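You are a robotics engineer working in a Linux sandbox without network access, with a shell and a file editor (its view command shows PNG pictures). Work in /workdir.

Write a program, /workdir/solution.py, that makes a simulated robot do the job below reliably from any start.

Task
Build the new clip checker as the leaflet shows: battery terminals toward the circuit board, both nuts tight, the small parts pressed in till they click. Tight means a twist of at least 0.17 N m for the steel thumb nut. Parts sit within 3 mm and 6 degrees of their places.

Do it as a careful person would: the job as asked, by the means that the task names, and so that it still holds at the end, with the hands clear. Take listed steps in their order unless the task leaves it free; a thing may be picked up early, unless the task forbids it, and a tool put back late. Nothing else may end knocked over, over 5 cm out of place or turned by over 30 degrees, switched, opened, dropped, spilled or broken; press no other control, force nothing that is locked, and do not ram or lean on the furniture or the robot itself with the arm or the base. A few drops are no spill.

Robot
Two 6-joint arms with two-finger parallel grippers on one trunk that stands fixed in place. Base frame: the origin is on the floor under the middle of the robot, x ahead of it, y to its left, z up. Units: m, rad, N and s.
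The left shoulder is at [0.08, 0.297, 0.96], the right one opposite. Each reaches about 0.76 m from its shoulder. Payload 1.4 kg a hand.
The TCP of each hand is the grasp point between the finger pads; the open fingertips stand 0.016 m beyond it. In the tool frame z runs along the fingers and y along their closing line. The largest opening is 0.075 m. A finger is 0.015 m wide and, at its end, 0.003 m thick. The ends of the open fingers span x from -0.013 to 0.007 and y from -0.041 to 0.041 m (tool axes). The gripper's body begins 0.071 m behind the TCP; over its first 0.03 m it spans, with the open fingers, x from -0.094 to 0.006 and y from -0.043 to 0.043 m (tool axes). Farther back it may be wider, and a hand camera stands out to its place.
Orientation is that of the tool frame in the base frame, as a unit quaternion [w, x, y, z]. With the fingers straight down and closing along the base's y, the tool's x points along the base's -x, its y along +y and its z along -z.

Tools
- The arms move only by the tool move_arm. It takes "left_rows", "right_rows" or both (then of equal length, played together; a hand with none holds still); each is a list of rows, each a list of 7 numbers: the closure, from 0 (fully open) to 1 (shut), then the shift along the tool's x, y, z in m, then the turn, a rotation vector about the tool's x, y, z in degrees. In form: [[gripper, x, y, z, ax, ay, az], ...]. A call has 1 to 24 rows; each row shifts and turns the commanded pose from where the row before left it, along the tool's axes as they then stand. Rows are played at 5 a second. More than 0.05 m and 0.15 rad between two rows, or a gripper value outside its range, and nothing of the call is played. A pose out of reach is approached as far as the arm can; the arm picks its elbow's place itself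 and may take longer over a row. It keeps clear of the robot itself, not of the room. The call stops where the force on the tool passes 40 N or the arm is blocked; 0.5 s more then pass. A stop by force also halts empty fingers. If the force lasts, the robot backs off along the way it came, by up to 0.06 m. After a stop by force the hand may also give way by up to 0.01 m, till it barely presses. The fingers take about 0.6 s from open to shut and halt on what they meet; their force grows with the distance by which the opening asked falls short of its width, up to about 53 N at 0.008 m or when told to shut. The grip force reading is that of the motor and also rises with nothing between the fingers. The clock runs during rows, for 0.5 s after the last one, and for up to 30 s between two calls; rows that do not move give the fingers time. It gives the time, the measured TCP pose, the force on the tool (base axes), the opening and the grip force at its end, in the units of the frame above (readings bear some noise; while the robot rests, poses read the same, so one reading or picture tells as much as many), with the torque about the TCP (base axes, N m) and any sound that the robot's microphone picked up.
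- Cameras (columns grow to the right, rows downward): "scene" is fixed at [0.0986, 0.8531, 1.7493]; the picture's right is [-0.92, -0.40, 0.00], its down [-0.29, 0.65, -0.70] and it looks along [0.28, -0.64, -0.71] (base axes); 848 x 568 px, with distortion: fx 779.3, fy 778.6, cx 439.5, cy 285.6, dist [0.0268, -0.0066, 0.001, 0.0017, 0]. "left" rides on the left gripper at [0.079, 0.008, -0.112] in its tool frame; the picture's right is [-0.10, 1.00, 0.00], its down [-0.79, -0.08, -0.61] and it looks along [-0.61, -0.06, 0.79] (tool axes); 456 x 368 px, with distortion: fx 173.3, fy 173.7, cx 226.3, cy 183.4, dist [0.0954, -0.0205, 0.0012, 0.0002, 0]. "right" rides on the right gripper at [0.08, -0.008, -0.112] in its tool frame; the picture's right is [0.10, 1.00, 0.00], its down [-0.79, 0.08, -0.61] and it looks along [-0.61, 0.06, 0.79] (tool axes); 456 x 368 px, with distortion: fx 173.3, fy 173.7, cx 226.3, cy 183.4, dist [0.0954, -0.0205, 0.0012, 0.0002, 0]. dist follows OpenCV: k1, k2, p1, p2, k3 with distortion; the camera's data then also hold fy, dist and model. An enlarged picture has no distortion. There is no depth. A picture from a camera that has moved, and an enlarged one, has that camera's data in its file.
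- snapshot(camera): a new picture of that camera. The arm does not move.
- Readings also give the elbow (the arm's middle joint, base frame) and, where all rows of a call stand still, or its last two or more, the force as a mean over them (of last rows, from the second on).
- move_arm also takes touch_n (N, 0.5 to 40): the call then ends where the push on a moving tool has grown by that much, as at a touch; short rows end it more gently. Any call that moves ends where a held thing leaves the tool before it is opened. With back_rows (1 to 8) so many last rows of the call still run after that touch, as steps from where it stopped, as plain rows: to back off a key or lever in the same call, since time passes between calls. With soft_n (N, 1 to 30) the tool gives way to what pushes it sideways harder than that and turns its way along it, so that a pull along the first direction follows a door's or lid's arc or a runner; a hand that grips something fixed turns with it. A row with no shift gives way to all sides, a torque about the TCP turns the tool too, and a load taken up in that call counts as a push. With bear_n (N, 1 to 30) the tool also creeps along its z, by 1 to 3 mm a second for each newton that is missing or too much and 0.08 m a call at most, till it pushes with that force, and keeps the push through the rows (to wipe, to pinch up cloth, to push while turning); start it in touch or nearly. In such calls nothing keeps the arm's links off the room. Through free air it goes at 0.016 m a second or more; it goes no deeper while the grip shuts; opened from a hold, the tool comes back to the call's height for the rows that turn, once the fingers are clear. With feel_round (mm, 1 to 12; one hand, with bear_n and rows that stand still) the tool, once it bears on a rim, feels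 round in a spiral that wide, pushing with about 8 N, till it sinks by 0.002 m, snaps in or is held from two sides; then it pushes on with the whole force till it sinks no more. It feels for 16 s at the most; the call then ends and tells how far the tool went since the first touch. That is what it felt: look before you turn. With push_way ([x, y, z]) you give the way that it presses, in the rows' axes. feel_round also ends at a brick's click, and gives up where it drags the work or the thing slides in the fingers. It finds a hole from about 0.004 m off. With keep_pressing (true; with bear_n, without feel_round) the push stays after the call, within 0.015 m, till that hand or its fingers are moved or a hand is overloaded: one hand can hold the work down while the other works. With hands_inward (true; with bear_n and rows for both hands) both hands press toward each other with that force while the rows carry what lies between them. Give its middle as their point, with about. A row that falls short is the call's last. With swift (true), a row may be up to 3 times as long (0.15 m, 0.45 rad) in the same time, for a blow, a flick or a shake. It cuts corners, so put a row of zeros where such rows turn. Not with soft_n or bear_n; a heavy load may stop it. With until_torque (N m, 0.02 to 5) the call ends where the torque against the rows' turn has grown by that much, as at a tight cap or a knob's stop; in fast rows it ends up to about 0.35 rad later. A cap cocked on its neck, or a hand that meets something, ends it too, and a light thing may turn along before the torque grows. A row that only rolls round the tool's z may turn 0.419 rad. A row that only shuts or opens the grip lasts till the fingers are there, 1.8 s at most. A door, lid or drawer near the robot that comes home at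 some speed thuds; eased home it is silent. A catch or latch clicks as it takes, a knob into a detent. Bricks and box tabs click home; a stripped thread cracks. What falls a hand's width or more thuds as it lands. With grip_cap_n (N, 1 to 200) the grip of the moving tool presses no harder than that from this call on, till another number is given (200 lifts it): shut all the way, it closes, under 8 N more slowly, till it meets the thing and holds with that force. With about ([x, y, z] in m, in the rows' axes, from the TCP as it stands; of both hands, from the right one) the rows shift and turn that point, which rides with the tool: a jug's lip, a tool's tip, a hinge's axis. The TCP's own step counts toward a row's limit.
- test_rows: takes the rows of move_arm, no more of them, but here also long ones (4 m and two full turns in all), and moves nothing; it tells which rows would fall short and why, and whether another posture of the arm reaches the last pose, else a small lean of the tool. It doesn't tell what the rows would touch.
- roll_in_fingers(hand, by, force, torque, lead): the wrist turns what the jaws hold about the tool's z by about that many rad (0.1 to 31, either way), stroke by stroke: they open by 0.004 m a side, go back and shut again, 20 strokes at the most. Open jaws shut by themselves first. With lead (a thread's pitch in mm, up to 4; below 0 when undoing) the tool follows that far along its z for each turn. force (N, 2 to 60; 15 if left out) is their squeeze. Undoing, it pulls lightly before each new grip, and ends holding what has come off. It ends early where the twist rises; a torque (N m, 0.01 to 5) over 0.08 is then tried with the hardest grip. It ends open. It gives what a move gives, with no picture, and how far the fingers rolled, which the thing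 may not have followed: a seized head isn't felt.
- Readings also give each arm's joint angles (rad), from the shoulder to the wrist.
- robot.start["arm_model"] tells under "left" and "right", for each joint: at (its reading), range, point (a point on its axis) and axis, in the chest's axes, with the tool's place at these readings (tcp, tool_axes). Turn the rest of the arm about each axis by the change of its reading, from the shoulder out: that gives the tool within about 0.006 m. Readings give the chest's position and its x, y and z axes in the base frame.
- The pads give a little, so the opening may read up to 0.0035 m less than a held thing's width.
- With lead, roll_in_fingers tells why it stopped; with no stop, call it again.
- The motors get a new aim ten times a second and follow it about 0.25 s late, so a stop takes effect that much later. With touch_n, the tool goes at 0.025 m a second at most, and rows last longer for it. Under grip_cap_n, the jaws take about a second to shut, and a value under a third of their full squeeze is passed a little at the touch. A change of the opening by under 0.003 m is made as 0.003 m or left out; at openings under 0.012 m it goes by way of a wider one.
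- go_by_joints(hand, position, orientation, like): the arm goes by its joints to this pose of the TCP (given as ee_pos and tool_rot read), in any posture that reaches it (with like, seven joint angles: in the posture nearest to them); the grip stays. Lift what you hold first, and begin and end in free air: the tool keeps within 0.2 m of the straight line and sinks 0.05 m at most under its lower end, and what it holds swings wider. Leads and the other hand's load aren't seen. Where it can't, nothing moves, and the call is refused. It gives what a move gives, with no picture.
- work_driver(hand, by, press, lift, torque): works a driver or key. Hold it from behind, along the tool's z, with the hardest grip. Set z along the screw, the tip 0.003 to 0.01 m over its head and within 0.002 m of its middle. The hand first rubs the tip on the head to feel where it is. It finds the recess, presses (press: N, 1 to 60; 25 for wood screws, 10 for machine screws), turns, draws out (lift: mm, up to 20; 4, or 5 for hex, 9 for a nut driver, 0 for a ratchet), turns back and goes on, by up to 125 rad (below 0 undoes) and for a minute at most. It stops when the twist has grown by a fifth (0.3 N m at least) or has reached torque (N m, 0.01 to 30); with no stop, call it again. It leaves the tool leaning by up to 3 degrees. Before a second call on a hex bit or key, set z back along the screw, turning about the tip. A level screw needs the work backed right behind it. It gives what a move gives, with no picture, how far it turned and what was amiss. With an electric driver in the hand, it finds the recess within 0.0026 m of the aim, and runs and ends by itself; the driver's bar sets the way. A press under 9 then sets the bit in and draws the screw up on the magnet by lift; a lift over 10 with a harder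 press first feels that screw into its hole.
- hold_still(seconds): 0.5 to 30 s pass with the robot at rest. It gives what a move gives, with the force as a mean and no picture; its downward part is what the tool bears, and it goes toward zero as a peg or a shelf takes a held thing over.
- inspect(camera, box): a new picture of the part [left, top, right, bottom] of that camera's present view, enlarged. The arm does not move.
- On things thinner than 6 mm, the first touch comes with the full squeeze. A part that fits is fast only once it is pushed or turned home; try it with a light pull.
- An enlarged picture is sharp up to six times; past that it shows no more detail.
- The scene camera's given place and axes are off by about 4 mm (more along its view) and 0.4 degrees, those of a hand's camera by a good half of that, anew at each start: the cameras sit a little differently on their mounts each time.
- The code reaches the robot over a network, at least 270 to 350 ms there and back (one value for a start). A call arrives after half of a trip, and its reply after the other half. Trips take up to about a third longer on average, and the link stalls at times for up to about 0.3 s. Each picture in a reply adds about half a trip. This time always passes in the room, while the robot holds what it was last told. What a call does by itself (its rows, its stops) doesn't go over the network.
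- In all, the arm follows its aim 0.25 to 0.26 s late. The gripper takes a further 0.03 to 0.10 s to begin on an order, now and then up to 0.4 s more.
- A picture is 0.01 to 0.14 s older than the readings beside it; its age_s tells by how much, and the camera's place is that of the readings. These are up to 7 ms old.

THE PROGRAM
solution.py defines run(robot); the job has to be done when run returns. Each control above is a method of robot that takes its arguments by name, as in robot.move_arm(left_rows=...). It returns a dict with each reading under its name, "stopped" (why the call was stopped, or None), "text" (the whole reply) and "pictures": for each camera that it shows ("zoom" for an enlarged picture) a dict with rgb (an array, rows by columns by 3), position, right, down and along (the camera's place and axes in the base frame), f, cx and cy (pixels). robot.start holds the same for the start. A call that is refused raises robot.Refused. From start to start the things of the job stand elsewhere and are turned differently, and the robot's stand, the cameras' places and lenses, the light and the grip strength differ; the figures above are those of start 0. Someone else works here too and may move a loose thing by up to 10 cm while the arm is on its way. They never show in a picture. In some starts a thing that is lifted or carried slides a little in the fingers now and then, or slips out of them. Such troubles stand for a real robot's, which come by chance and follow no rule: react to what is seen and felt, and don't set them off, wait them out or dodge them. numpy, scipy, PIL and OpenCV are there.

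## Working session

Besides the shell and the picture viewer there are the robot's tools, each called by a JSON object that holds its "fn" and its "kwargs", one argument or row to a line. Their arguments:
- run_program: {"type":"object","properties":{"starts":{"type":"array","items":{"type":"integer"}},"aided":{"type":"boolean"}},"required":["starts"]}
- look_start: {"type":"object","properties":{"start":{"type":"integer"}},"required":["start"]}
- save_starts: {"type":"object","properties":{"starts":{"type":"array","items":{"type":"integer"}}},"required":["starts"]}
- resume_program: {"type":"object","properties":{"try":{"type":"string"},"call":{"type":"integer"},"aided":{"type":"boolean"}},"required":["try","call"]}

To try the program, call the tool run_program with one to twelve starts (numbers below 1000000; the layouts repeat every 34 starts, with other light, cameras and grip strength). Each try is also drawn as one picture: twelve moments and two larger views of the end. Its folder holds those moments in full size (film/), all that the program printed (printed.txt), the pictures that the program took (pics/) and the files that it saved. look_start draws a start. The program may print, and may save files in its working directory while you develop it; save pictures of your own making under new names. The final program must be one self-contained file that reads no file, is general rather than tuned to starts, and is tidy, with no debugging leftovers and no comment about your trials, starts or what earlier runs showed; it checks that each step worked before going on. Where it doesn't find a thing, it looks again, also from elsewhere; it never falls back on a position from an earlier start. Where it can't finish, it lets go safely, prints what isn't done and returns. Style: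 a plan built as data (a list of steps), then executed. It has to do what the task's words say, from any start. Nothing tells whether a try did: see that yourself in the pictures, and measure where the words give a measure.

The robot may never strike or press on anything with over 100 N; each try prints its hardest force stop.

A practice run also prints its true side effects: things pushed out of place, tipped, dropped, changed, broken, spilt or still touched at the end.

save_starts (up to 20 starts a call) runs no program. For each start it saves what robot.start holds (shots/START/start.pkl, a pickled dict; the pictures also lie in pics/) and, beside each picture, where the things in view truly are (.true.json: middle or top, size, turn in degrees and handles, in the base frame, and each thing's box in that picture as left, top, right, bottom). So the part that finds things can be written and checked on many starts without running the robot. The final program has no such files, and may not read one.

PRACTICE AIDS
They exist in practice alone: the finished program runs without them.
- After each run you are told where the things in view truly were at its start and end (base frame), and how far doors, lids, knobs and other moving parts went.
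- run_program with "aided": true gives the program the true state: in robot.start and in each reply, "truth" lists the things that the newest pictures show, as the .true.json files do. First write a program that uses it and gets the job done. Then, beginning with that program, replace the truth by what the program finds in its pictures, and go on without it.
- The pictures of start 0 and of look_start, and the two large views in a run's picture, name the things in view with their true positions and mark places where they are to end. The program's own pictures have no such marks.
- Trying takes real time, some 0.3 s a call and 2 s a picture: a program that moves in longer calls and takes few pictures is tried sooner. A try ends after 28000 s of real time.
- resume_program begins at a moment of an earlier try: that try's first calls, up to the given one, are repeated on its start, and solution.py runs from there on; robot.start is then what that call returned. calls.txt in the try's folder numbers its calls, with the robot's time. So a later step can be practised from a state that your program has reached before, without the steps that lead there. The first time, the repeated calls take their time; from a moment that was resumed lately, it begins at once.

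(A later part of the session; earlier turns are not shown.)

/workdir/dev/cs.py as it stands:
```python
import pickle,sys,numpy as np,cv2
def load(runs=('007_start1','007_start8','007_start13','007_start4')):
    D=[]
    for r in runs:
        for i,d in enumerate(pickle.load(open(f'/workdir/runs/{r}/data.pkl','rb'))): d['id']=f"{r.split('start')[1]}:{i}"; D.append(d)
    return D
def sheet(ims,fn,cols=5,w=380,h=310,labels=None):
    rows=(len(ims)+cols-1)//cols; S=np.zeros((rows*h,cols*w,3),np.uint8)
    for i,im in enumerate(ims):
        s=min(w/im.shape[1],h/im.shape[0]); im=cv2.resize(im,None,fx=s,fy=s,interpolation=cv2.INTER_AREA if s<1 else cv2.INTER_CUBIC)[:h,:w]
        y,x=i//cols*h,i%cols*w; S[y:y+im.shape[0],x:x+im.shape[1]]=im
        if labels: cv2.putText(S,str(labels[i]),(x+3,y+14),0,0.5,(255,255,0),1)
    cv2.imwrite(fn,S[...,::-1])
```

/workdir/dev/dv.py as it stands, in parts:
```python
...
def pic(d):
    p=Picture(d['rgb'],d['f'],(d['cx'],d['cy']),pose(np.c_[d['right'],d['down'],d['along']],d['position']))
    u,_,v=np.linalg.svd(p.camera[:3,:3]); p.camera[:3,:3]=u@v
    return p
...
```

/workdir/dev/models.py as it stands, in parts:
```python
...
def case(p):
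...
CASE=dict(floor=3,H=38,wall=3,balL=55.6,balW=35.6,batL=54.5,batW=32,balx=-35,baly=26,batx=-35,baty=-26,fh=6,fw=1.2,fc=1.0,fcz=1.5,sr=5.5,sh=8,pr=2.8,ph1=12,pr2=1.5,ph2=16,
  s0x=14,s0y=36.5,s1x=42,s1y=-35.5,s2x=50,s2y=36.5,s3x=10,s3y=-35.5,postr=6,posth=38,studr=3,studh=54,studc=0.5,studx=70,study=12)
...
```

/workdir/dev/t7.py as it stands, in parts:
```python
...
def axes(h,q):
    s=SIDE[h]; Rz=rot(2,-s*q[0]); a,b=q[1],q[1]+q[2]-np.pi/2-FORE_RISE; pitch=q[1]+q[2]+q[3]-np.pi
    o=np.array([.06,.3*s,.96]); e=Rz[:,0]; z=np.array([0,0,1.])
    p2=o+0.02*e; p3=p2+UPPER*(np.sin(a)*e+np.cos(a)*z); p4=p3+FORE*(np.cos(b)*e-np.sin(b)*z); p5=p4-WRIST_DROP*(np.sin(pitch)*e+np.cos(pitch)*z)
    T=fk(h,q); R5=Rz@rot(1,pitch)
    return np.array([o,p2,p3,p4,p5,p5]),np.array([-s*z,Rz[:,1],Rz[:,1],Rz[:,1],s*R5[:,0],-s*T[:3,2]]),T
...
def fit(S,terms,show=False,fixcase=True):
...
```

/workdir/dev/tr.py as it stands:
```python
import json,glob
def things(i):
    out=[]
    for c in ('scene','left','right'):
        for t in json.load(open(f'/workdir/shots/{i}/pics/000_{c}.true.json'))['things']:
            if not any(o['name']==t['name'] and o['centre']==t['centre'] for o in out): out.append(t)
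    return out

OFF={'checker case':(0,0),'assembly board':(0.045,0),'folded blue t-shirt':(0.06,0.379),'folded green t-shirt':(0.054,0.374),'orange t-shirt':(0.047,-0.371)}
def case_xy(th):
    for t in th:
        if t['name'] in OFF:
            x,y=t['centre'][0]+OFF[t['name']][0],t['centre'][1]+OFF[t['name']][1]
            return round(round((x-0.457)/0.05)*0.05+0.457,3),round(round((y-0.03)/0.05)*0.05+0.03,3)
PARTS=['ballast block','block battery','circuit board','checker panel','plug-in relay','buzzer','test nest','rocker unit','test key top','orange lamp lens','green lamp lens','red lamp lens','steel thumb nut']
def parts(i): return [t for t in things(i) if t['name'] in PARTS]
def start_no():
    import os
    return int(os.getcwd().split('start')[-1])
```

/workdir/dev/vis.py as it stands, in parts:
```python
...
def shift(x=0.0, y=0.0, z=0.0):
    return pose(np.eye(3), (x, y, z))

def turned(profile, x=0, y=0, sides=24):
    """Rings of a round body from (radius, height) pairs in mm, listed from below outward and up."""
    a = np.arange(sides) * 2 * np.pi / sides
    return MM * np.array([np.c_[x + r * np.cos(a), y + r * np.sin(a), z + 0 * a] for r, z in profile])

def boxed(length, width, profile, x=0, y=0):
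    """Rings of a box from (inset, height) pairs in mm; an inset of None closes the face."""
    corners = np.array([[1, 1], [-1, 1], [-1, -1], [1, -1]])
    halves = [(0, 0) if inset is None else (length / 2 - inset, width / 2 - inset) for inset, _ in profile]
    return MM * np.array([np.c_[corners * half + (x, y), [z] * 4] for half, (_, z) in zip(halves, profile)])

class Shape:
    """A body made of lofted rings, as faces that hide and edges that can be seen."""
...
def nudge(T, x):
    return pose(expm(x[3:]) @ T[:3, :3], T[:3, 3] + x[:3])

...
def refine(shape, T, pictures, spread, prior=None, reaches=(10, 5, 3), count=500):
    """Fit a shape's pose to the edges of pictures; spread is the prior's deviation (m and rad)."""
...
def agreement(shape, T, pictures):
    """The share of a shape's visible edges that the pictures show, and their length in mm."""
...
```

```bash
cd /workdir/dev && cat > t8.py <<'E'
from t7 import *
from models import *
D=[d for d in load(('008_start9','008_start4','008_start1')) if d['tag'] in('cal','play','dither','case_wide')]
A=pickle.load(open('/tmp/cal.pkl','rb')); sh=case(CASE)
for o,d in zip(A,D): o['d']=d
for o in O: o['d']=[a for a in A if np.allclose(a['C'],o['C']) and np.allclose(a['T'],o['T'])][0]['d']
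for st in (9,4,1):
  for h in SIDE:
    S=[o for o in O if o['st']==st and o['h']==h]; x,e=fit(S,[one,flex])
    for o,ee in zip(S,e):
        if np.abs(ee[3:]).max()>0.008:
            T=nudge(o['T'],np.r_[-ee[:3],-ee[3:]]); p=pic(o['d']); T,H=refine(sh,T,[p],(.003,.003,.003,.01,.01,.01),reaches=(4,3)); T,H=refine(sh,T,[p],(.02,.02,.02,.1,.1,.1),reaches=(3,2)); a=agreement(sh,T,[p])[0]
            print('  redo',round(o['a'],2),round(a,2),ee*1e3); o['T'],o['H'],o['a']=T,H,a
for o in O: o.pop('d')
pickle.dump(O,open('/tmp/cal.pkl','wb'))
for st in (9,4,1):
  for h in SIDE:
    S=[o for o in O if o['st']==st and o['h']==h]; x,e=fit(S,[one,flex,play,sg],True)
E
time python3 t8.py
```

```text
9 left 34 rms mm [0.34 0.89 0.24] mrad [1.59 2.1  1.91]
9 right 33 rms mm [4.81 5.4  7.12] mrad [18.54 12.36  3.79]
  redo 0.43 0.53 [ -0.1   -1.86   3.13 -29.16  -2.34  -2.82]
  redo 0.42 0.49 [  0.2   -0.26   1.34 -13.03   0.69  -4.99]
  redo 0.36 0.5 [  0.74  -1.18   1.1  -27.14  -6.61  -9.48]
  redo 0.4 0.51 [ -0.    -2.52   0.96 -39.04   3.33   0.94]
  redo 0.55 0.55 [ 0.64 -0.   -0.51  9.36 -0.8  -1.23]
  redo 0.54 0.54 [ 1.04 -0.29  0.02  8.63 -3.11 -1.34]
  redo 0.56 0.56 [ 0.05  1.12  0.2   9.29 -2.82  1.25]
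  redo 0.42 0.52 [  1.26  -3.04   4.88 -22.57   6.01   7.5 ]
  redo 0.41 0.39 [ -0.5   -3.17   5.95 -21.22   4.49   7.56]
  redo 0.48 0.39 [-2.37  1.9  -0.74 12.09  4.22  5.52]
  redo 0.49 0.49 [-0.22  0.17 -0.13 11.53  1.76  1.68]
  redo 0.51 0.09 [-27.35 -30.28 -40.02 -80.46  69.35   0.61]
  redo 0.41 0.54 [ -0.02  -2.26   2.89 -27.68   5.26   4.74]
  redo 0.52 0.38 [-0.65  3.83  0.17 11.7  -2.65  3.89]
4 left 34 rms mm [0.43 0.74 0.73] mrad [8.91 1.94 2.08]
  redo 0.44 0.54 [ 0.37  1.75  4.04 52.04 -6.13  3.82]
4 right 32 rms mm [0.75 0.73 0.33] mrad [6.39 8.24 2.38]
  redo 0.48 0.51 [  1.27  -0.56  -0.58   3.44 -45.39  -4.17]
  redo 0.38 0.52 [ -1.25   1.73  -0.32 -35.35   4.97   1.89]
1 left 34 rms mm [0.65 1.01 1.65] mrad [17.5  12.23  5.57]
  redo 0.56 0.56 [-0.04 -0.4   0.24 -8.88 -0.07 -2.51]
  redo 0.43 0.53 [-0.34  0.48  2.58 22.79 26.45  5.83]
  redo 0.42 0.52 [-0.47 -0.64  2.45 18.43 12.95  5.48]
  redo 0.47 0.48 [  0.01   0.04  -0.33 -12.41  -0.96  -4.45]
  redo 0.41 0.5 [-0.38 -0.12  3.84 51.12 -4.6   0.8 ]
  redo 0.52 0.51 [  0.71   0.08  -0.02 -18.39   1.31   1.33]
  redo 0.4 0.46 [-0.11 -1.16  3.61 42.52  2.65  1.19]
  redo 0.37 0.37 [ 0.59  1.07  2.05 24.73 -4.53  8.52]
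  redo 0.37 0.37 [ 0.31  1.03  1.99 23.93 -4.53  7.98]
  redo 0.47 0.47 [ -0.53  -0.36  -0.18 -18.03   3.43  -7.73]
  redo 0.37 0.46 [-0.37  0.1   1.91 27.73 -4.09  6.07]
  redo 0.4 0.49 [ -0.2    2.12   3.57  31.82 -11.17   9.64]
  redo 0.39 0.38 [ 1.36  2.89  3.5  32.57  2.06 -3.69]
  redo 0.47 0.47 [-1.16 -1.4  -0.63  5.65  9.22 -4.14]
  redo 0.29 0.49 [ 1.73  1.55 -3.13 13.33 -1.8  12.23]
  redo 0.37 0.51 [ 0.01  0.33 -0.62 -2.32 11.84 -0.43]
  redo 0.32 0.48 [  0.98   0.55  -2.16 -13.07  61.26  19.77]
  redo 0.52 0.52 [ -0.77  -1.23  -0.25 -15.07   2.22  -3.1 ]
  redo 0.48 0.48 [ -0.8   -0.66  -0.41 -16.69   0.69  -3.66]
1 right 32 rms mm [0.6  0.69 0.64] mrad [4.38 3.83 2.29]
  redo 0.44 0.53 [ 0.86  0.45 -3.01 24.17 21.21  6.43]
9 left 34 rms mm [0.25 0.49 0.23] mrad [1.83 2.18 1.53]
   mount [-1.22 -2.1   1.27 -4.72  5.43  0.87] case [ 3.33  0.43 -0.25  0.85  1.56 -2.13]
    0 [ 13.14 -11.98   9.89 -11.6   32.97   3.19]
    1 [ 0.    1.   -2.19 12.06 -5.35  0.  ]
    2 [-0.66 -0.22 -0.03  0.15  1.29 -0.66]
    3 [-0.   -0.    0.   -0.65  1.92  0.  ]
9 right 33 rms mm [0.79 0.75 0.88] mrad [7.14 4.19 5.86]
   mount [-1.18 -0.42  4.69  1.07  0.83  0.63] case [-8.59  0.09  0.25  2.68  3.36 -7.56]
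    0 [-8.82 17.12 39.52 62.35 21.54 21.99]
    1 [  0.     0.06 -10.05  15.53 -12.19   0.  ]
    2 [-0.88 -0.46 -0.13  0.    1.08 -0.14]
    3 [-0.   -0.   -0.    3.11  2.01  0.  ]
4 left 34 rms mm [0.29 0.48 0.24] mrad [1.38 1.51 1.57]
   mount [ 1.54 -1.36 -0.77 -2.81  2.72  0.95] case [-0.17  0.55 -0.34 -3.98  1.71 -0.57]
    0 [  8.3   -8.53   4.46  -0.03  25.6  -24.56]
    1 [-0.    0.74 -0.26  8.57 16.54 -0.  ]
    2 [-1.01 -0.36  0.   -0.06  0.64 -0.46]
    3 [-0.   -0.   -0.    1.12  0.66  0.  ]
4 right 32 rms mm [0.52 0.49 0.28] mrad [1.57 2.26 1.7 ]
   mount [-0.84  1.86  3.29 -1.19  4.9  -0.45] case [-0.49  1.36  0.24  3.03  7.26 -2.73]
    0 [-7.14 -3.2  12.82  6.66 -3.25 48.95]
    1 [ 0.    0.83 -1.92 11.51  4.79  0.  ]
    2 [-1.74 -0.29  0.09  0.26 -0.84 -0.61]
    3 [ 0.    0.    0.   -0.96  1.74  0.  ]
1 left 34 rms mm [0.42 0.9  0.78] mrad [12.82  2.29  3.58]
   mount [-0.21  0.26  5.91  3.68  1.9  -0.6 ] case [-10.72  -0.2    0.01  -4.54   0.46   3.55]
    0 [-4.15  2.03  0.86 59.96 18.97 50.94]
    1 [ 0.    0.46 -1.68 14.93 35.33 -0.  ]
    2 [-0.62 -0.55 -0.12  0.07  1.45 -0.22]
    3 [0.   0.   0.   1.98 0.6  0.  ]
1 right 32 rms mm [0.53 0.56 0.34] mrad [1.13 1.04 1.59]
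   mount [-2.1   1.22  1.63  0.   -0.76 -0.8 ] case [-1.99 -0.4   0.4   7.5   7.38 -1.3 ]
    0 [ -2.27  -5.59   2.01   1.96  10.66 -21.5 ]
    1 [ 0.    0.87  1.16  8.47 -6.95  0.  ]
    2 [-0.91  0.1   0.11 -0.    0.23 -0.38]
    3 [-0.    0.    0.   -1.9   1.53  0.  ]
real	0m23.684s
user	0m23.371s
sys	0m0.194s
```

```bash
cd /workdir/dev && cat > t9.py <<'E'
from t7 import *
def fit2(S,sig,show=True):
    h=S[0]['h']; names=list(sig); s=np.concatenate([np.ones(6)*sig[k] for k in names])
    q=np.array([o['q'] for o in S]); tau=np.array([o['tau'] for o in S]); pl=np.sign(np.array([o['qc'] for o in S])-q); M=np.array([inv(o['C'])@o['T'] for o in S]); B=shift(.06,.3*SIDE[h],.92)
    def res(x,raw=False):
        g=dict(zip(names,(x*s).reshape(-1,6))); z=np.zeros(6); G=lambda k:g.get(k,z)
        dq=G('off')+G('flex')*tau+G('play')*pl+G('sg')*np.tanh(tau/0.05)+G('sin')*np.sin(q)+G('cos')*np.cos(q)+G('lin')*(q-q.mean(0))+G('sin2')*np.sin(2*q)+G('cos2')*np.cos(2*q)
        W=nudge(B,G('base'))@inv(B)@fk(h,q+dq)@nudge(np.eye(4),G('tool'))@nudge(S[0]['mount'],G('mount'))@M
        T0=nudge(S[0]['T0'],G('case'))
        out=np.c_[W[:,:3,3]-T0[:3,3],Rotation.from_matrix(W[:,:3,:3]@T0[:3,:3].T).as_rotvec()]
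        return (out,g) if raw else np.r_[(out/np.r_[[.0004]*3,[.0015]*3]).ravel(),x]
    r=least_squares(res,np.zeros(len(s)),loss='soft_l1',f_scale=2); e,g=res(r.x,True)
    print(S[0]['st'],h,len(S),'cost %.0f'%r.cost,'mad mm',np.median(abs(e[:,:3]),0)*1.5e3,'mrad',np.median(abs(e[:,3:]),0)*1.5e3)
    if show:
        for k in names: print('     ',k,g[k]*1e3)
    return e,g
base=dict(off=0.03,flex=0.01,play=0.002,mount=np.r_[[.002]*3,[.004]*3],case=np.r_[[.001]*3,[.001]*3])
if __name__=='__main__':
 for extra in (dict(tool=np.r_[[.005]*3,[.05]*3]),dict(base=np.r_[[.005]*3,[.03]*3]),dict(sin=.02,cos=.02),dict(sg=.01)):
  print(list(extra))
  for st,h in ((9,'right'),(1,'left'),(4,'right')):
    fit2([o for o in O if o['st']==st and o['h']==h],{**base,**extra},False)
E
time python3 t9.py
```

```text
['tool']
9 right 32 cost 426 mad mm [0.59 0.67 0.75] mrad [3.93 1.95 2.31]
1 left 34 cost 437 mad mm [0.32 0.52 0.33] mrad [2.94 2.36 1.52]
4 right 32 cost 149 mad mm [0.58 0.49 0.39] mrad [1.93 1.6  1.41]
['base']
9 right 32 cost 396 mad mm [0.55 0.62 0.59] mrad [2.78 2.11 2.12]
1 left 34 cost 412 mad mm [0.33 0.52 0.24] mrad [2.71 2.43 1.38]
4 right 32 cost 130 mad mm [0.6  0.43 0.27] mrad [1.84 1.44 1.86]
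['sin', 'cos']
9 right 32 cost 419 mad mm [0.62 0.56 0.68] mrad [3.72 1.96 2.12]
1 left 34 cost 427 mad mm [0.32 0.41 0.33] mrad [3.16 2.06 2.  ]
4 right 32 cost 147 mad mm [0.6  0.48 0.4 ] mrad [1.64 1.58 1.34]
['sg']
9 right 32 cost 425 mad mm [0.62 0.71 0.69] mrad [3.84 2.06 2.27]
1 left 34 cost 437 mad mm [0.39 0.48 0.33] mrad [2.81 2.3  1.64]
4 right 32 cost 148 mad mm [0.53 0.55 0.39] mrad [1.84 1.69 1.36]
real	0m2.967s
user	0m3.765s
sys	0m0.044s
```

```bash
cd /workdir/dev && cat > t10.py <<'E'
from t9 import *
np.set_printoptions(precision=1)
for st,h in ((1,'left'),(9,'right')):
    S=[o for o in O if o['st']==st and o['h']==h]
    e,g=fit2(S,{**base,'tool':np.r_[[.005]*3,[.05]*3]})
    if st==1:
      for o,ee in zip(S,e): print(o['tag'][:4],round(o['a'],2),ee*1e3,np.degrees(o['q']).round(),((o['qc']-o['q'])*1e3).round())
E
time python3 t10.py
```

```text
1 left 34 cost 437 mad mm [0.3 0.5 0.3] mrad [2.9 2.4 1.5]
      off [-2.6  1.  -1.7 61.8 19.3 15.7]
      flex [-0.   0.5 -0.6 16.2 46.5  0. ]
      play [-0.5 -0.6  0.1  0.5  1.3 -0.3]
      mount [ 0.1 -0.4  0.7  0.2  0.3 -0.1]
      case [-12.6  -0.9  -0.1  -3.    0.8   1. ]
      tool [  0.6  -2.6   5.2   4.6   1.2 -32.5]
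cal 0.56 [-0.5 -0.6 -0.1  0.5 -1.2 -2.4] [21. 23. 83. 54. 74. 18.] [-6.  6. -7.  2. -2. -3.]
cal 0.55 [ 0.1 -0.3 -0.3  1.9 -3.8 -1.2] [28. 35. 78. 50. 79.  7.] [ -2.   1.   6. -10.   5.  -6.]
cal 0.51 [ 0.1 -0.  -0.2  0.9 -2.9 -0.6] [36. 45. 63. 59. 92. 12.] [-2.  6. -2.  5.  2. -2.]
cal 0.54 [-0.2  0.3 -0.1 -3.2  1.2 -0.4] [ 25.  41.  69.  62.  74. -13.] [-2. -9.  8.  2. -4. -4.]
cal 0.56 [-0.2  0.4 -0.2  1.1  5.4 -0.4] [ 34.  41.  63.  63.  82. -25.] [ 1. -3.  0. -7.  8. -5.]
cal 0.53 [ 0.3 -0.3  0.  -5.5 -2.5  2.6] [ 27.  37.  65.  68.  75. -36.] [-2. -3. -5.  7. -2. -5.]
cal 0.52 [-0.8 -1.1 -0.1 -2.3  0.8 -2.6] [ 28.  26.  81.  57.  74. -46.] [-1. -3. -5.  3. -9. -9.]
cal 0.48 [-0.2 -0.3  0.  -3.8  2.7 -0.5] [ 41.  52.  55.  64.  95. -20.] [ -2.  12. -16.   9.   5.   7.]
cal 0.53 [ 0.6 -0.2  0.1 -1.1 -0.7  1.3] [30. 27. 96. 31. 84. 11.] [-4. -2.  2. -8. -4.  2.]
play 0.53 [ 0.2  1.  -0.2  0.3  0.9  3.6] [30. 27. 96. 30. 84. 11.] [ -4. -12.  -7.   2.  -5.  -5.]
play 0.53 [-0.1  0.1 -0.3  1.4 -0.3 -0.2] [30. 26. 96. 30. 83. 10.] [4. 3. 4. 5. 4. 5.]
dith 0.53 [-0.1  0.1 -0.5  0.8  0.5  1.1] [30. 26. 96. 30. 84. 11.] [-1. -1. -5.  6. -3.  1.]
cal 0.52 [ 0.2  1.  -0.2 -0.2  0.2  1.6] [23. 25. 98. 37. 69. -9.] [-7. -7.  3.  3. -7. -7.]
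cal 0.5 [ 0.2  0.1 -0.1  0.3 -1.5  0.4] [ 32.  18. 108.  31.  84. -23.] [  0.  -8.   8. -11.   3.  -6.]
cal 0.49 [-0.1  0.5 -0.2  1.8 -0.2  0.3] [ 36.  11. 116.  24.  90. -12.] [ 4. -2. -2. -5.  7.  6.]
cal 0.4 [ 0.1 -2.8 -0.9 14.7 -4.6  4.4] [ 44.  14. 109.  34. 104. -37.] [ 5.  6. -8.  4. 10.  0.]
cal 0.38 [ 0.6 -0.2 -0.2 16.4  3.4  4.2] [ 29.  24.  94.  46.  76. -82.] [ 0.  4. -3.  2. -3. -4.]
cal 0.5 [ 0.3 -0.2  0.6 -0.7 -1.8 -4.4] [ 37.  30.  78.  63.  83. -94.] [  2.  12. -15.   8.   1.  -5.]
cal 0.51 [-0.1  0.1 -0.1 -5.2  2.3  3.1] [ 33.  36.  70.  66.  74. -86.] [ -3.  12. -16.  13.  -2.   2.]
cal 0.46 [ 0.2  0.1  0.4 -3.3  1.9 -0.9] [ 42.  32.  80.  61.  95. -91.] [  4. -12.   8. -10.   4.  -3.]
cal 0.37 [-0.2  0.3  2.  39.1 -4.1 12.1] [ 41.  32.  91.  44.  94. -84.] [ 2. -7. -6.  6. -1. 11.]
play 0.37 [-0.4  0.   2.  39.5 -4.5 12.8] [ 41.  32.  91.  45.  94. -83.] [ -1. -13.  -1.   2.  -5.  -4.]
play 0.47 [-0.4 -0.2  0.2 -1.8 -0.9 -1.9] [ 41.  31.  91.  44.  94. -83.] [3. 1. 6. 5. 3. 2.]
dith 0.46 [-0.2  0.3 -0.3 -2.   1.3 -0.2] [ 41.  31.  91.  45.  94. -83.] [-1. -1.  1.  2.  1. -2.]
cal 0.49 [ 0.5  0.4  0.6 -1.1  1.   0.2] [ 31.  15. 109.  35.  76. -99.] [ -3. -10.  11.  -7.  -9.  -7.]
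cal 0.38 [ 0.4  4.   2.7 48.5  3.4 -0.7] [  26.   39.   77.   59.   70. -109.] [  1.  -0.  14. -12.  -3.  -1.]
cal 0.47 [-0.1 -0.6 -0.   2.7 -1.  -0.9] [ 28.  21. 105.  31.  85.  76.] [  1. -10.   7.  -6.  -0.   2.]
cal 0.49 [0.5 0.6 0.  1.2 0.4 0.8] [ 33.  28.  98.  34. 104.  83.] [3. 0. 0. 1. 4. 3.]
cal 0.51 [-0.1 -0.4 -0.5 -1.4 -0.2 -0.3] [ 41.  28.  87.  51. 102.  78.] [ 1. -2. -6.  7. -4. -4.]
cal 0.51 [-0.   0.1 -0.1 -5.   2.3 -0.4] [ 32.  36.  76.  56. 100.  82.] [ -0.   6. -10.  12.  -3.   9.]
cal 0.51 [ 0.3 -0.4  0.6 -3.  -1.6 -3.7] [ 42.  34.  76.  59. 109.  76.] [ 3. -4. -5.  6.  6. -0.]
cal 0.48 [-0.6  0.5 -0.5 -2.2  7.  -0.8] [22. 58. 46. 78. 83. 82.] [-4. -4. -6.  6. -4.  0.]
case 0.52 [-0.6 -0.9 -0.2 -0.3 -0.5 -0.9] [ 25.  32.  92.  45.  62. -96.] [-0. -7. -3.  6. -7. -7.]
case 0.48 [ 0.1 -0.5  0.2 -2.   1.8 -3.4] [ 38.  60.  39.  80.  82. -67.] [ 3.  5. -7. 13.  2.  4.]
9 right 32 cost 426 mad mm [0.6 0.7 0.7] mrad [3.9 2.  2.3]
      off [-2.8 15.7 50.6 63.5 21.4  5.3]
      flex [  0.   -0.3 -10.7  14.9   6.5   0. ]
      play [-0.7 -0.5  0.6  1.4  1.  -0.1]
      mount [ 0.1 -0.1  0.6  0.1  0.2  0.1]
      case [-12.1   0.7   0.    1.7   2.   -1.4]
      tool [ 0.4 -0.3  4.1  2.9 -0.1 16.4]
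real	0m0.876s
user	0m1.032s
sys	0m0.030s
```

```bash
cd /workdir/dev
cat > t11.py <<'E'
from t7 import *
for st in (9,4,1):
  for h in SIDE:
    S=[o for o in O if o['st']==st and o['h']==h]; E=[];Tq=[]
    for o in S:
        P,A,T=axes(h,o['q']); Tq.append([A[j]@(np.cross(T[:3,3]-P[j],o['F'])+o['M']) for j in range(6)]); E.append(o['qc']-o['q'])
    E=np.array(E);Tq=np.array(Tq); r=[np.polyfit(E[:,j],Tq[:,j],1) for j in range(6)]
    print(st,h,'K',np.array(r)[:,0],'b',np.array(r)[:,1],'res',np.array([np.std(Tq[:,j]-np.polyval(r[j],E[:,j])) for j in range(6)]),'\n     lag p5',np.percentile(E,5,0)*1e3,'p95',np.percentile(E,95,0)*1e3)
D=load(); import collections
print(collections.Counter((d['tag'],d['cam']=='scene') for d in D))
def crop(d,k=0.62):
    im=d['rgb'];H,W=im.shape[:2]; a=int(H*k/2); im=im[H//2-a:H//2+a,W//2-a:W//2+a]; return (255*(im/255.)**0.6).astype(np.uint8)
S=[d for n in ('test key top','rocker unit','steel thumb nut','plug-in relay') for d in [d for d in D if d['tag']==n and d['cam']!='scene'][:6]]
sheet([crop(d) for d in S],'/workdir/dev/v.png',6,330,330,[d['id'] for d in S])
E
python3 t11.py
```

```text
9 left K [-23.26 -13.01 -11.17   6.71  -2.58  10.63] b [-0.03  0.05 -0.21 -0.13  0.    0.  ] res [0.43 0.75 1.62 1.17 0.13 0.17] 
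     lag p5 [ -4.6   -9.81 -17.7   -9.74  -9.39  -8.83] p95 [ 5.28 11.63  7.02 10.92  6.55  7.1 ]
9 right K [-40.65  12.42  -9.79  15.79   6.76   7.41] b [0.03 0.29 0.28 0.24 0.   0.05] res [0.39 0.87 1.59 1.34 0.12 0.17] 
     lag p5 [ -6.86 -10.99 -30.83  -8.27  -7.3   -5.91] p95 [ 6.62 17.55 10.67 18.56  6.71  6.64]
4 left K [-34.12   5.86 -85.02  41.68  -0.23  -0.84] b [-0.01  0.03  0.    0.01 -0.01  0.01] res [0.25 0.4  0.77 0.62 0.11 0.08] 
     lag p5 [ -5.24 -10.28  -7.63  -6.55  -6.84  -6.86] p95 [5.29 8.4  8.43 8.14 6.73 7.42]
4 right K [-17.58  16.7  -46.49  30.55   3.61   0.28] b [ 0.08  0.14  0.2   0.02 -0.02  0.01] res [0.45 0.6  1.08 0.89 0.12 0.14] 
     lag p5 [ -4.94 -14.54 -12.68  -9.1   -6.72  -7.41] p95 [ 5.58 10.84 17.43 10.33  8.94  8.27]
1 left K [ -4.74  13.2  -14.02   0.54  -3.97   1.27] b [ 0.03  0.12 -0.01  0.01  0.01 -0.01] res [0.33 0.66 1.41 1.04 0.11 0.15] 
     lag p5 [ -4.86 -11.56 -14.91 -10.44  -7.81  -6.78] p95 [ 4.41 11.65  9.29 12.22  7.3   7.82]
1 right K [ -9.44   4.73  14.74 -21.12   6.2  -13.02] b [ 0.07  0.21  0.39  0.28 -0.03 -0.01] res [0.63 0.87 1.79 1.41 0.12 0.2 ] 
     lag p5 [ -4.56 -10.58 -13.78  -7.55  -7.65  -7.69] p95 [ 5.13 13.67  9.68 10.12  7.73  7.23]
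Counter({('full', False): 59, ('checker case', False): 30, ('steel thumb nut', False): 16, ('checker panel', False): 16, ('circuit board', False): 13, ('steel thumb nut', True): 8, ('test key top', False): 8, ('rocker unit', False): 8, ('ballast block', False): 8, ('orange lamp lens', False): 8, ('buzzer', False): 8, ('block battery', False): 8, ('plug-in relay', False): 8, ('test nest', False): 7, ('red lamp lens', False): 7, ('green lamp lens', False): 7, ('ballast block', True): 4, ('block battery', True): 4, ('circuit board', True): 4, ('checker panel', True): 4, ('plug-in relay', True): 4, ('buzzer', True): 4, ('test nest', True): 4, ('rocker unit', True): 4, ('test key top', True): 4, ('orange lamp lens', True): 4, ('green lamp lens', True): 4, ('red lamp lens', True): 4, ('checker case', True): 4})
```

View /workdir/dev/v.png

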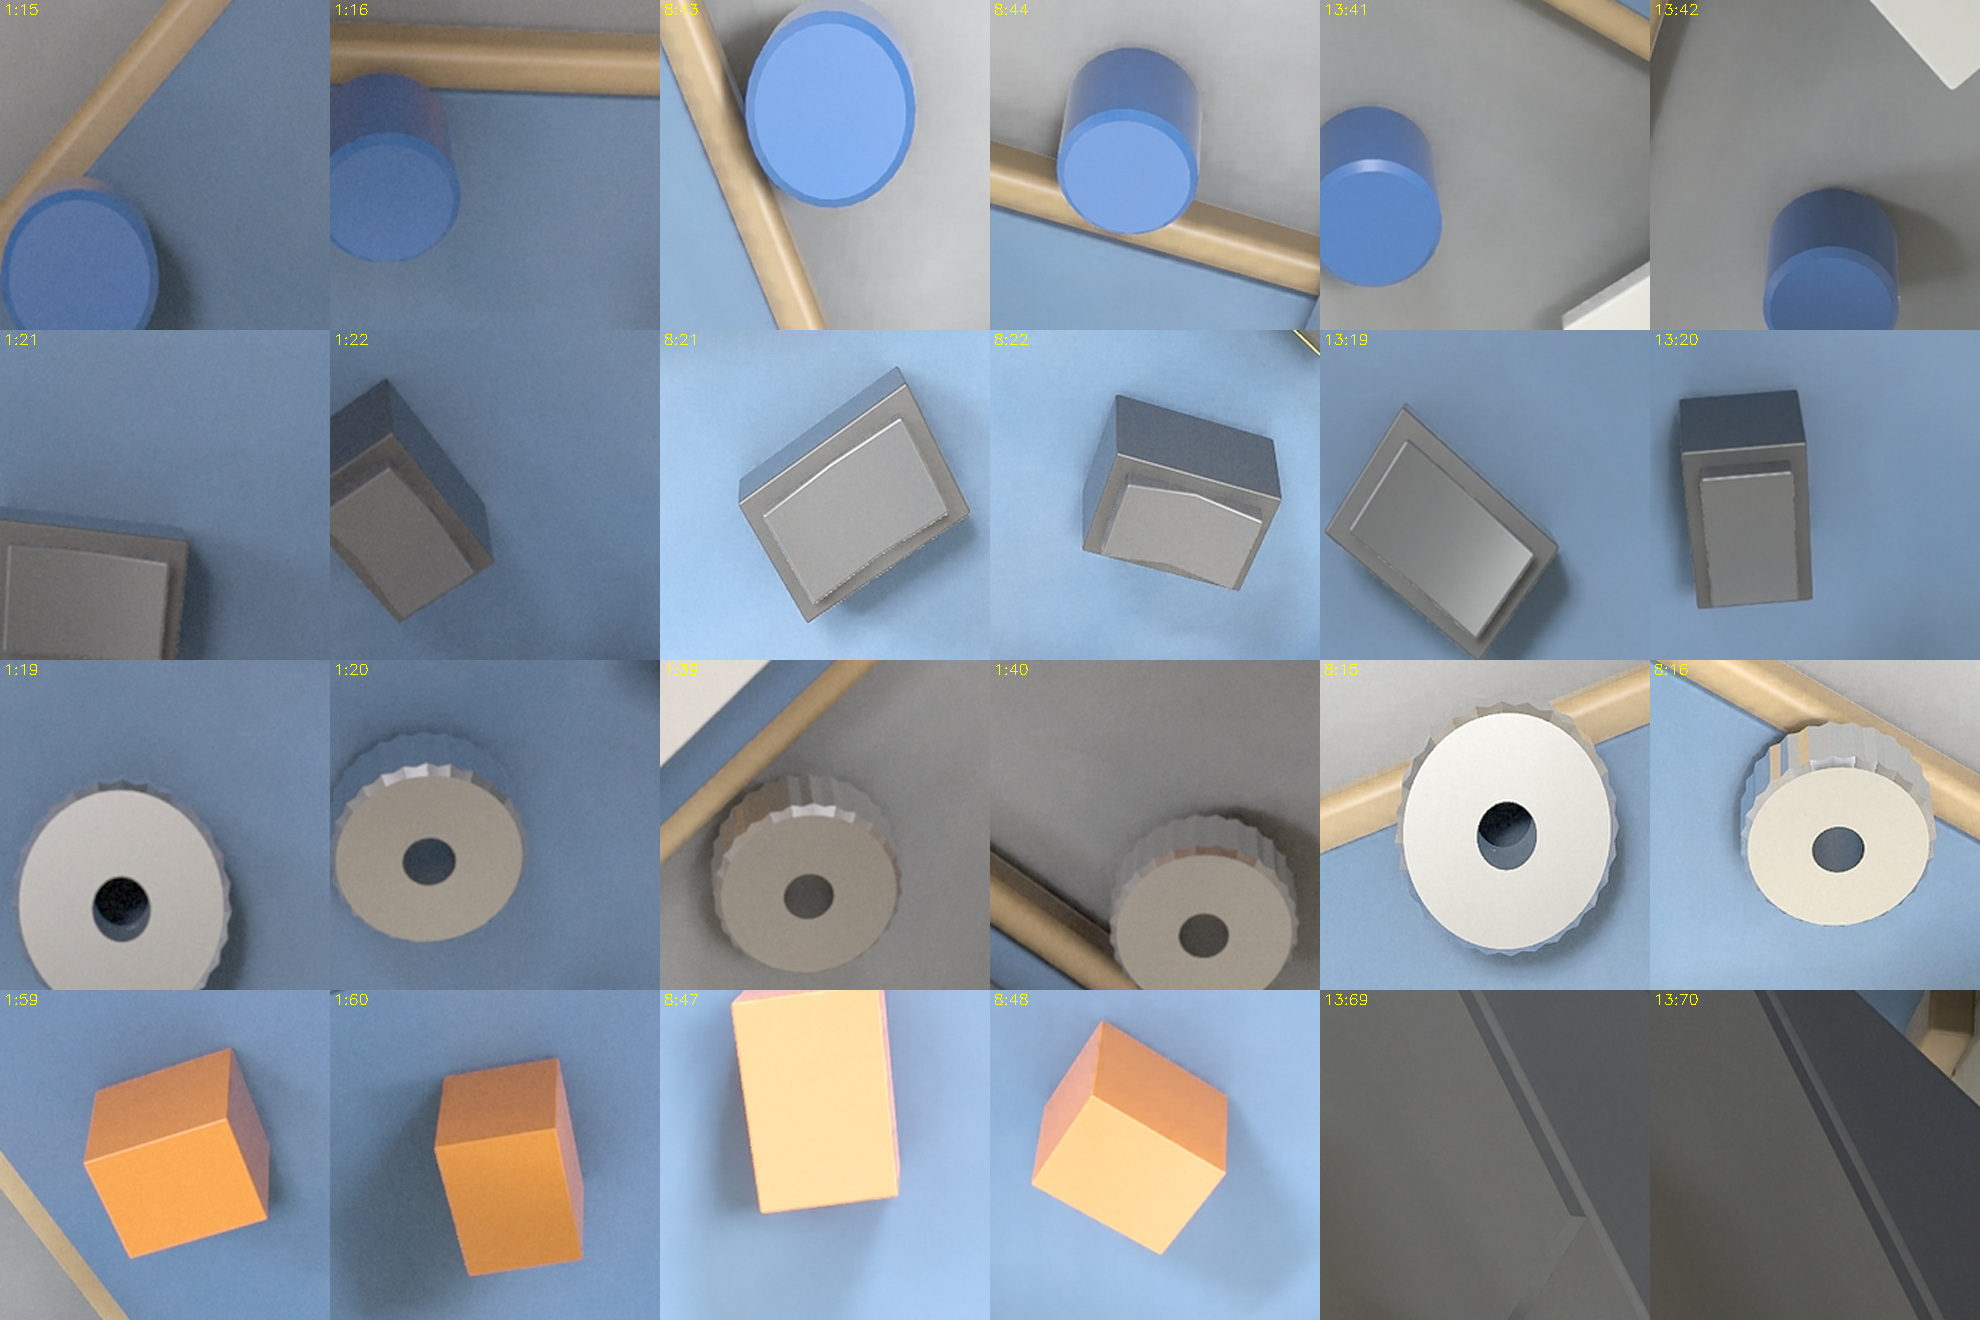

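```bash
cd /workdir/dev && cat > t12.py <<'E'
from dv import *
D=load()
def crop(d,k=0.8):
    im=d['rgb'];H,W=im.shape[:2]; a=int(H*k/2); im=im[H//2-a:H//2+a,W//2-a:W//2+a]; return (255*(im/255.)**0.6).astype(np.uint8)
g=lambda n,st:[d for d in D if d['tag']==n and d['id'].split(':')[0] in st and d['cam']!='scene']
s=lambda n,st:[d for d in D if d['tag']==n and d['id'].split(':')[0] in st and d['cam']=='scene']
S=g('steel thumb nut',['8'])[2:]+g('rocker unit',['4'])+g('buzzer',['8'])+g('buzzer',['4'])[1:]+g('block battery',['4'])+g('ballast block',['4'])[1:]+g('test nest',['4'])+g('red lamp lens',['4'])+g('green lamp lens',['4'])+s('plug-in relay',['13'])+s('test key top',['13','4'])[:1]
sheet([crop(d) for d in S],'/workdir/dev/v.png',6,330,330,[d['id'] for d in S])
E
python3 t12.py
```

```text
(no output)
```

View /workdir/dev/v.png

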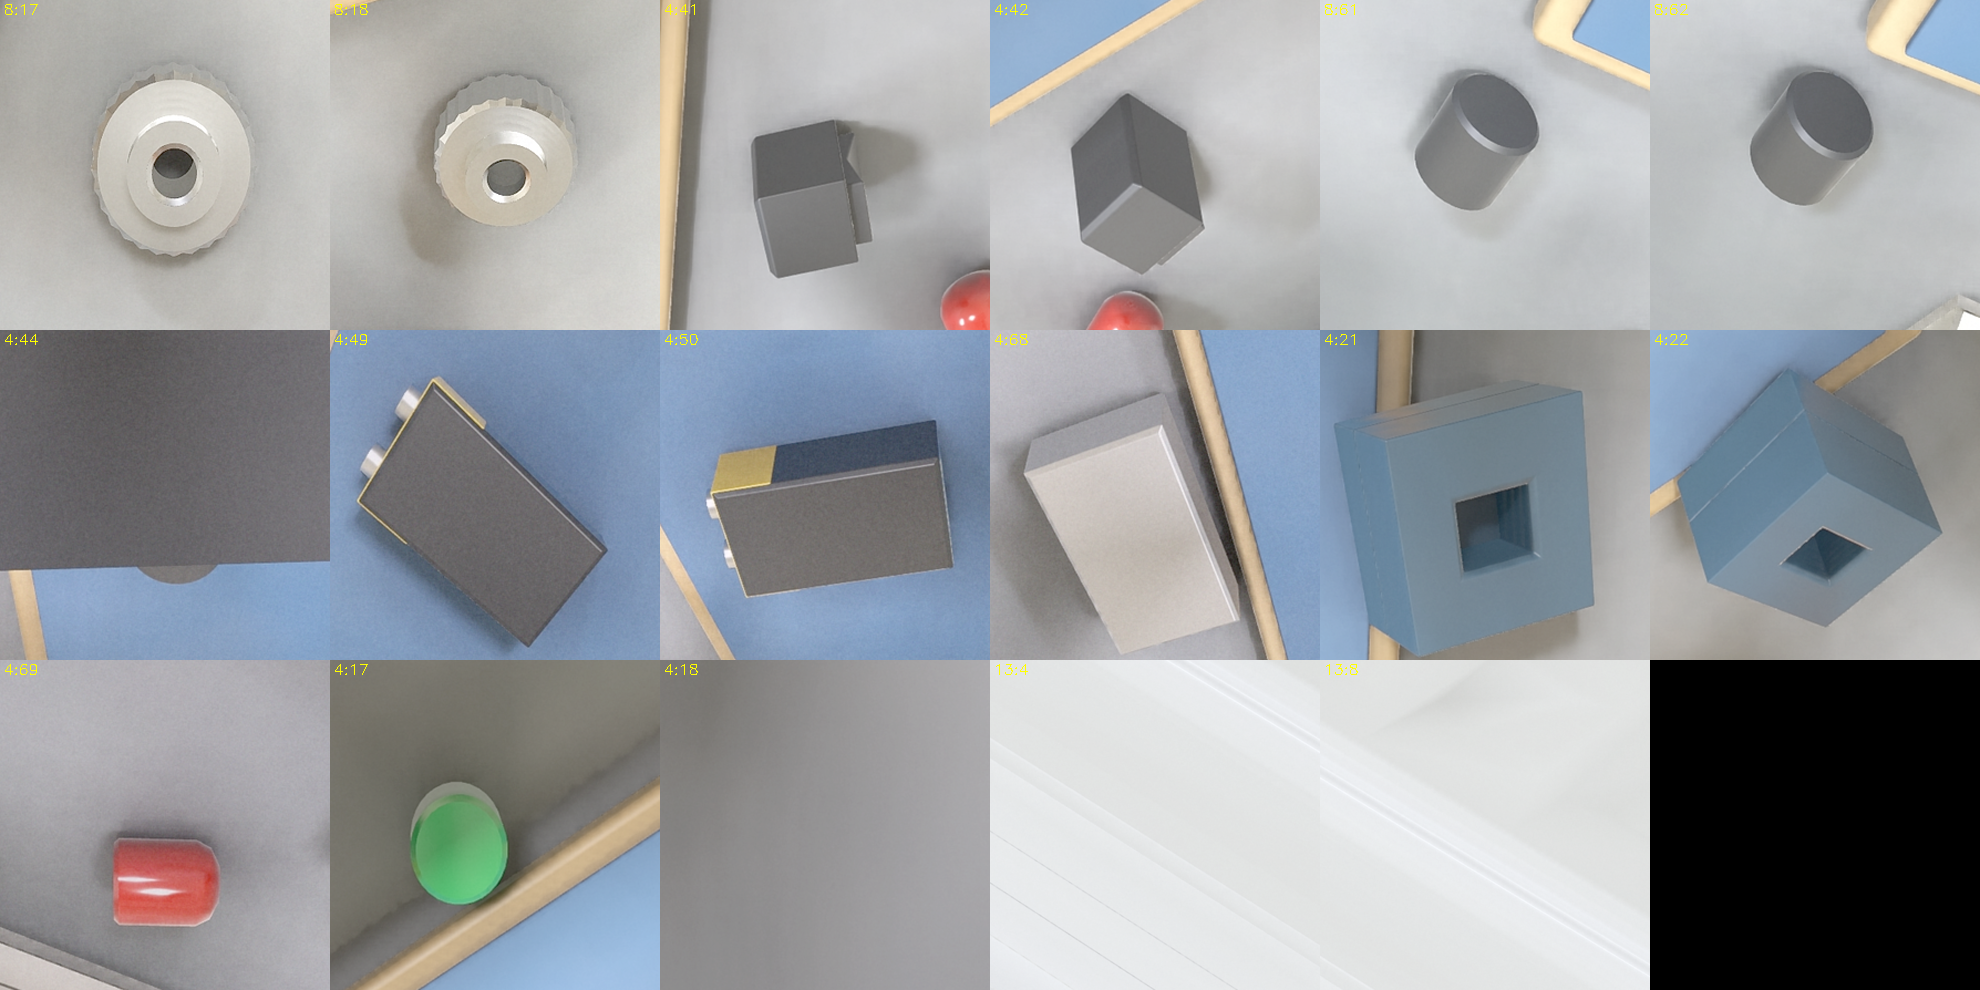

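```bash
cd /workdir/dev && cat >> models.py <<'E'
def rd(pr,h,**k): return turned([(r,z-h/2) for r,z in pr],**k)
def bx(L,W,pr,h,**k): return boxed(L,W,[(r,z-h/2) for r,z in pr],**k)
def key(p): g=p.get; r=g('r'); h=g('h'); return Shape(rd([(0,0),(r-g('c0'),0),(r,g('z0')),(r,h-g('z1')),(r-g('c1'),h),(0,h)],h))
def lens(p): g=p.get; r=g('r'); h=g('h'); return Shape(rd([(0,0),(r-g('c0'),0),(r,g('z0')),(r,g('z1')),(g('r2'),g('z2')),(g('r3'),g('z3')),(0,h)],h))
def buzzer(p): g=p.get; r=g('r'); h=g('h'); return Shape(rd([(0,0),(r-g('c0'),0),(r,g('z0')),(r,h),(g('d'),h),(g('d'),h+.2),(0,h+.2)],h))
def nut(p): g=p.get; h=g('h'); return Shape(rd([(g('hr'),g('hz')),(g('hr')+g('hc'),0),(g('br'),0),(g('br'),g('bz')),(g('r0'),g('bz')),(g('r'),g('bz')+g('z0')),(g('r'),h-g('z1')),(g('r1'),h),(g('hr'),h),(g('hr'),g('hz'))],h))
def block(p): g=p.get; h=g('h'); return Shape(bx(g('L'),g('W'),[(None,0),(g('c0'),0),(0,g('z0')),(0,h-g('z1')),(g('c1'),h),(None,h)],h))
def relay(p): g=p.get; h=g('h'); return Shape(bx(g('L'),g('W'),[(None,0),(g('c0'),0),(0,g('z0')),(0,h),(None,h)],h))
def nest(p):
    g=p.get; h=g('h'); a=bx(g('L'),g('W'),[(None,0),(g('c0'),0),(0,g('z0')),(0,h)],h); return Shape(np.r_[a,bx(g('pL'),g('pW'),[(0,h),(0,h-g('pd')),(None,h-g('pd'))],h,x=g('px'),y=g('py'))])
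def rocker(p):
    g=p.get; h=g('h'); L=[bx(g('L'),g('W'),[(None,0),(g('c0'),0),(0,g('z0')),(0,g('bh')),(None,g('bh'))],h)]
    for s in (-1,1):
        r=bx(g('tL')/2,g('tW'),[(0,g('bh')),(0,g('mid')),(None,g('mid'))],h,x=s*g('tL')/4); e=g('e0' if s<0 else 'e1')-g('mid')
        r[1:,:,2]+=abs(r[1:,:,0])/(g('tL')/2)*e; L.append(r)
    return Shape(*L)
def battery(p):
    g=p.get; h=g('h'); L=[bx(g('L'),g('W'),[(None,0),(g('c'),0),(0,g('c')),(0,h-g('c')),(g('c'),h),(None,h)],h,x=g('x'))]
    for s,r in ((1,g('r0')),(-1,g('r1'))): L.append(turned([(r,g('x')+g('L')/2),(r,g('tx')),(0,g('tx'))],x=s*g('ty'))[...,[2,0,1]])
    return Shape(*L)
SMALL={'test key top':(key,dict(r=9,h=17,c0=.8,z0=1.2,c1=1,z1=1)),'lens':(lens,dict(r=7,h=18,c0=.8,z0=1.2,z1=14,r2=6,z2=16.3,r3=3.5,z3=17.6)),'buzzer':(buzzer,dict(r=8,h=16,c0=.8,z0=1.2,d=1.5)),
 'steel thumb nut':(nut,dict(h=14,hr=3.1,hz=1,hc=.9,br=7,bz=4,r0=11.3,r=12.2,z0=1,z1=1,r1=11.3)),'ballast block':(block,dict(L=50,W=30,h=16,c0=.8,z0=.8,c1=.8,z1=.8)),
 'plug-in relay':(relay,dict(L=15,W=19,h=18,c0=.8,z0=1.2)),'test nest':(nest,dict(L=30,W=28,h=23,c0=.8,z0=1.2,pL=10,pW=9,pd=12,px=0,py=0)),
 'rocker unit':(rocker,dict(L=22,W=15,h=18,c0=.8,z0=1.2,bh=15,tL=17,tW=11,mid=16,e0=18,e1=18)),'block battery':(battery,dict(L=46,W=26,h=17,c=.8,x=-1.5,r0=3,r1=3,tx=24.5,ty=6.5))}
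E
python3 - <<'E'
import sys; sys.path.insert(0,'/workdir/dev')
import tr
for t in tr.parts(4)+tr.parts(13): print({k:v for k,v in t.items() if k not in('box','handles')})
E
```

```text
{'name': 'ballast block', 'centre': [0.536, -0.11, 0.748], 'size': [0.05, 0.03, 0.016], 'yaw': 94.0, 'tilt': 0, 'foot_top_z': [0.74, 0.756]}
{'name': 'block battery', 'centre': [0.363, -0.13, 0.758], 'size': [0.049, 0.026, 0.017], 'yaw': -98.0, 'tilt': 0, 'foot_top_z': [0.75, 0.767]}
{'name': 'circuit board', 'centre': [0.447, -0.058, 0.759], 'size': [0.056, 0.088, 0.019], 'yaw': -90.0, 'tilt': 0, 'foot_top_z': [0.75, 0.769]}
{'name': 'checker panel', 'centre': [0.442, 0.24, 0.757], 'size': [0.16, 0.12, 0.015], 'yaw': -174.0, 'tilt': 0, 'foot_top_z': [0.75, 0.765]}
{'name': 'plug-in relay', 'centre': [0.193, 0.181, 0.749], 'size': [0.015, 0.019, 0.018], 'yaw': 176.0, 'tilt': 0, 'foot_top_z': [0.74, 0.758]}
{'name': 'buzzer', 'centre': [0.221, -0.142, 0.758], 'size': [0.016, 0.016, 0.016], 'yaw': -76.0, 'tilt': 0, 'foot_top_z': [0.75, 0.766]}
{'name': 'test nest', 'centre': [0.237, 0.344, 0.757], 'size': [0.03, 0.028, 0.023], 'yaw': 105.0, 'tilt': 22, 'foot_top_z': [0.74, 0.774]}
{'name': 'rocker unit', 'centre': [0.54, 0.082, 0.751], 'size': [0.022, 0.015, 0.018], 'yaw': 16.0, 'tilt': 90, 'foot_top_z': [0.74, 0.762]}
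{'name': 'test key top', 'centre': [0.301, -0.136, 0.758], 'size': [0.018, 0.018, 0.017], 'yaw': -93.0, 'tilt': 0, 'foot_top_z': [0.75, 0.767]}
{'name': 'orange lamp lens', 'centre': [0.225, 0.115, 0.757], 'size': [0.014, 0.014, 0.018], 'yaw': 144.0, 'tilt': 90, 'foot_top_z': [0.749, 0.765]}
{'name': 'green lamp lens', 'centre': [0.197, 0.24, 0.749], 'size': [0.014, 0.014, 0.018], 'yaw': 19.0, 'tilt': 180, 'foot_top_z': [0.74, 0.758]}
{'name': 'red lamp lens', 'centre': [0.577, 0.058, 0.747], 'size': [0.014, 0.014, 0.018], 'yaw': -140.0, 'tilt': 92, 'foot_top_z': [0.737, 0.756]}
{'name': 'steel thumb nut', 'centre': [0.285, 0.15, 0.757], 'size': [0.025, 0.025, 0.014], 'yaw': 65.0, 'tilt': 0, 'foot_top_z': [0.75, 0.764]}
{'name': 'steel thumb nut', 'centre': [0.265, -0.042, 0.757], 'size': [0.025, 0.025, 0.014], 'yaw': -42.0, 'tilt': 0, 'foot_top_z': [0.75, 0.764]}
{'name': 'ballast block', 'centre': [0.256, 0.064, 0.758], 'size': [0.05, 0.03, 0.016], 'yaw': 23.0, 'tilt': 0, 'foot_top_z': [0.75, 0.766]}
{'name': 'block battery', 'centre': [0.227, -0.079, 0.758], 'size': [0.049, 0.026, 0.017], 'yaw': -18.0, 'tilt': 0, 'foot_top_z': [0.75, 0.767]}
{'name': 'circuit board', 'centre': [0.447, -0.058, 0.759], 'size': [0.056, 0.088, 0.019], 'yaw': -90.0, 'tilt': 0, 'foot_top_z': [0.75, 0.769]}
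{'name': 'checker panel', 'centre': [0.506, 0.269, 0.757], 'size': [0.16, 0.12, 0.015], 'yaw': -26.0, 'tilt': 0, 'foot_top_z': [0.75, 0.765]}
{'name': 'plug-in relay', 'centre': [0.534, -0.013, 0.747], 'size': [0.015, 0.019, 0.018], 'yaw': -6.0, 'tilt': 90, 'foot_top_z': [0.74, 0.755]}
{'name': 'buzzer', 'centre': [0.191, -0.031, 0.748], 'size': [0.016, 0.016, 0.016], 'yaw': -124.0, 'tilt': 0, 'foot_top_z': [0.74, 0.756]}
{'name': 'test nest', 'centre': [0.301, 0.008, 0.761], 'size': [0.03, 0.028, 0.023], 'yaw': -45.0, 'tilt': 0, 'foot_top_z': [0.75, 0.773]}
{'name': 'rocker unit', 'centre': [0.285, 0.247, 0.759], 'size': [0.022, 0.015, 0.018], 'yaw': -144.0, 'tilt': 0, 'foot_top_z': [0.75, 0.768]}
{'name': 'test key top', 'centre': [0.549, 0.148, 0.748], 'size': [0.018, 0.018, 0.017], 'yaw': -169.0, 'tilt': 180, 'foot_top_z': [0.74, 0.757]}
{'name': 'orange lamp lens', 'centre': [0.308, 0.072, 0.757], 'size': [0.014, 0.014, 0.018], 'yaw': -160.0, 'tilt': 90, 'foot_top_z': [0.749, 0.765]}
{'name': 'green lamp lens', 'centre': [0.222, 0.162, 0.757], 'size': [0.014, 0.014, 0.018], 'yaw': 151.0, 'tilt': 90, 'foot_top_z': [0.749, 0.765]}
{'name': 'red lamp lens', 'centre': [0.306, 0.141, 0.757], 'size': [0.014, 0.014, 0.018], 'yaw': -98.0, 'tilt': 90, 'foot_top_z': [0.749, 0.765]}
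{'name': 'steel thumb nut', 'centre': [0.244, 0.222, 0.757], 'size': [0.025, 0.025, 0.014], 'yaw': 176.0, 'tilt': 0, 'foot_top_z': [0.75, 0.764]}
{'name': 'steel thumb nut', 'centre': [0.313, 0.188, 0.757], 'size': [0.025, 0.025, 0.014], 'yaw': -116.0, 'tilt': 0, 'foot_top_z': [0.75, 0.764]}
```

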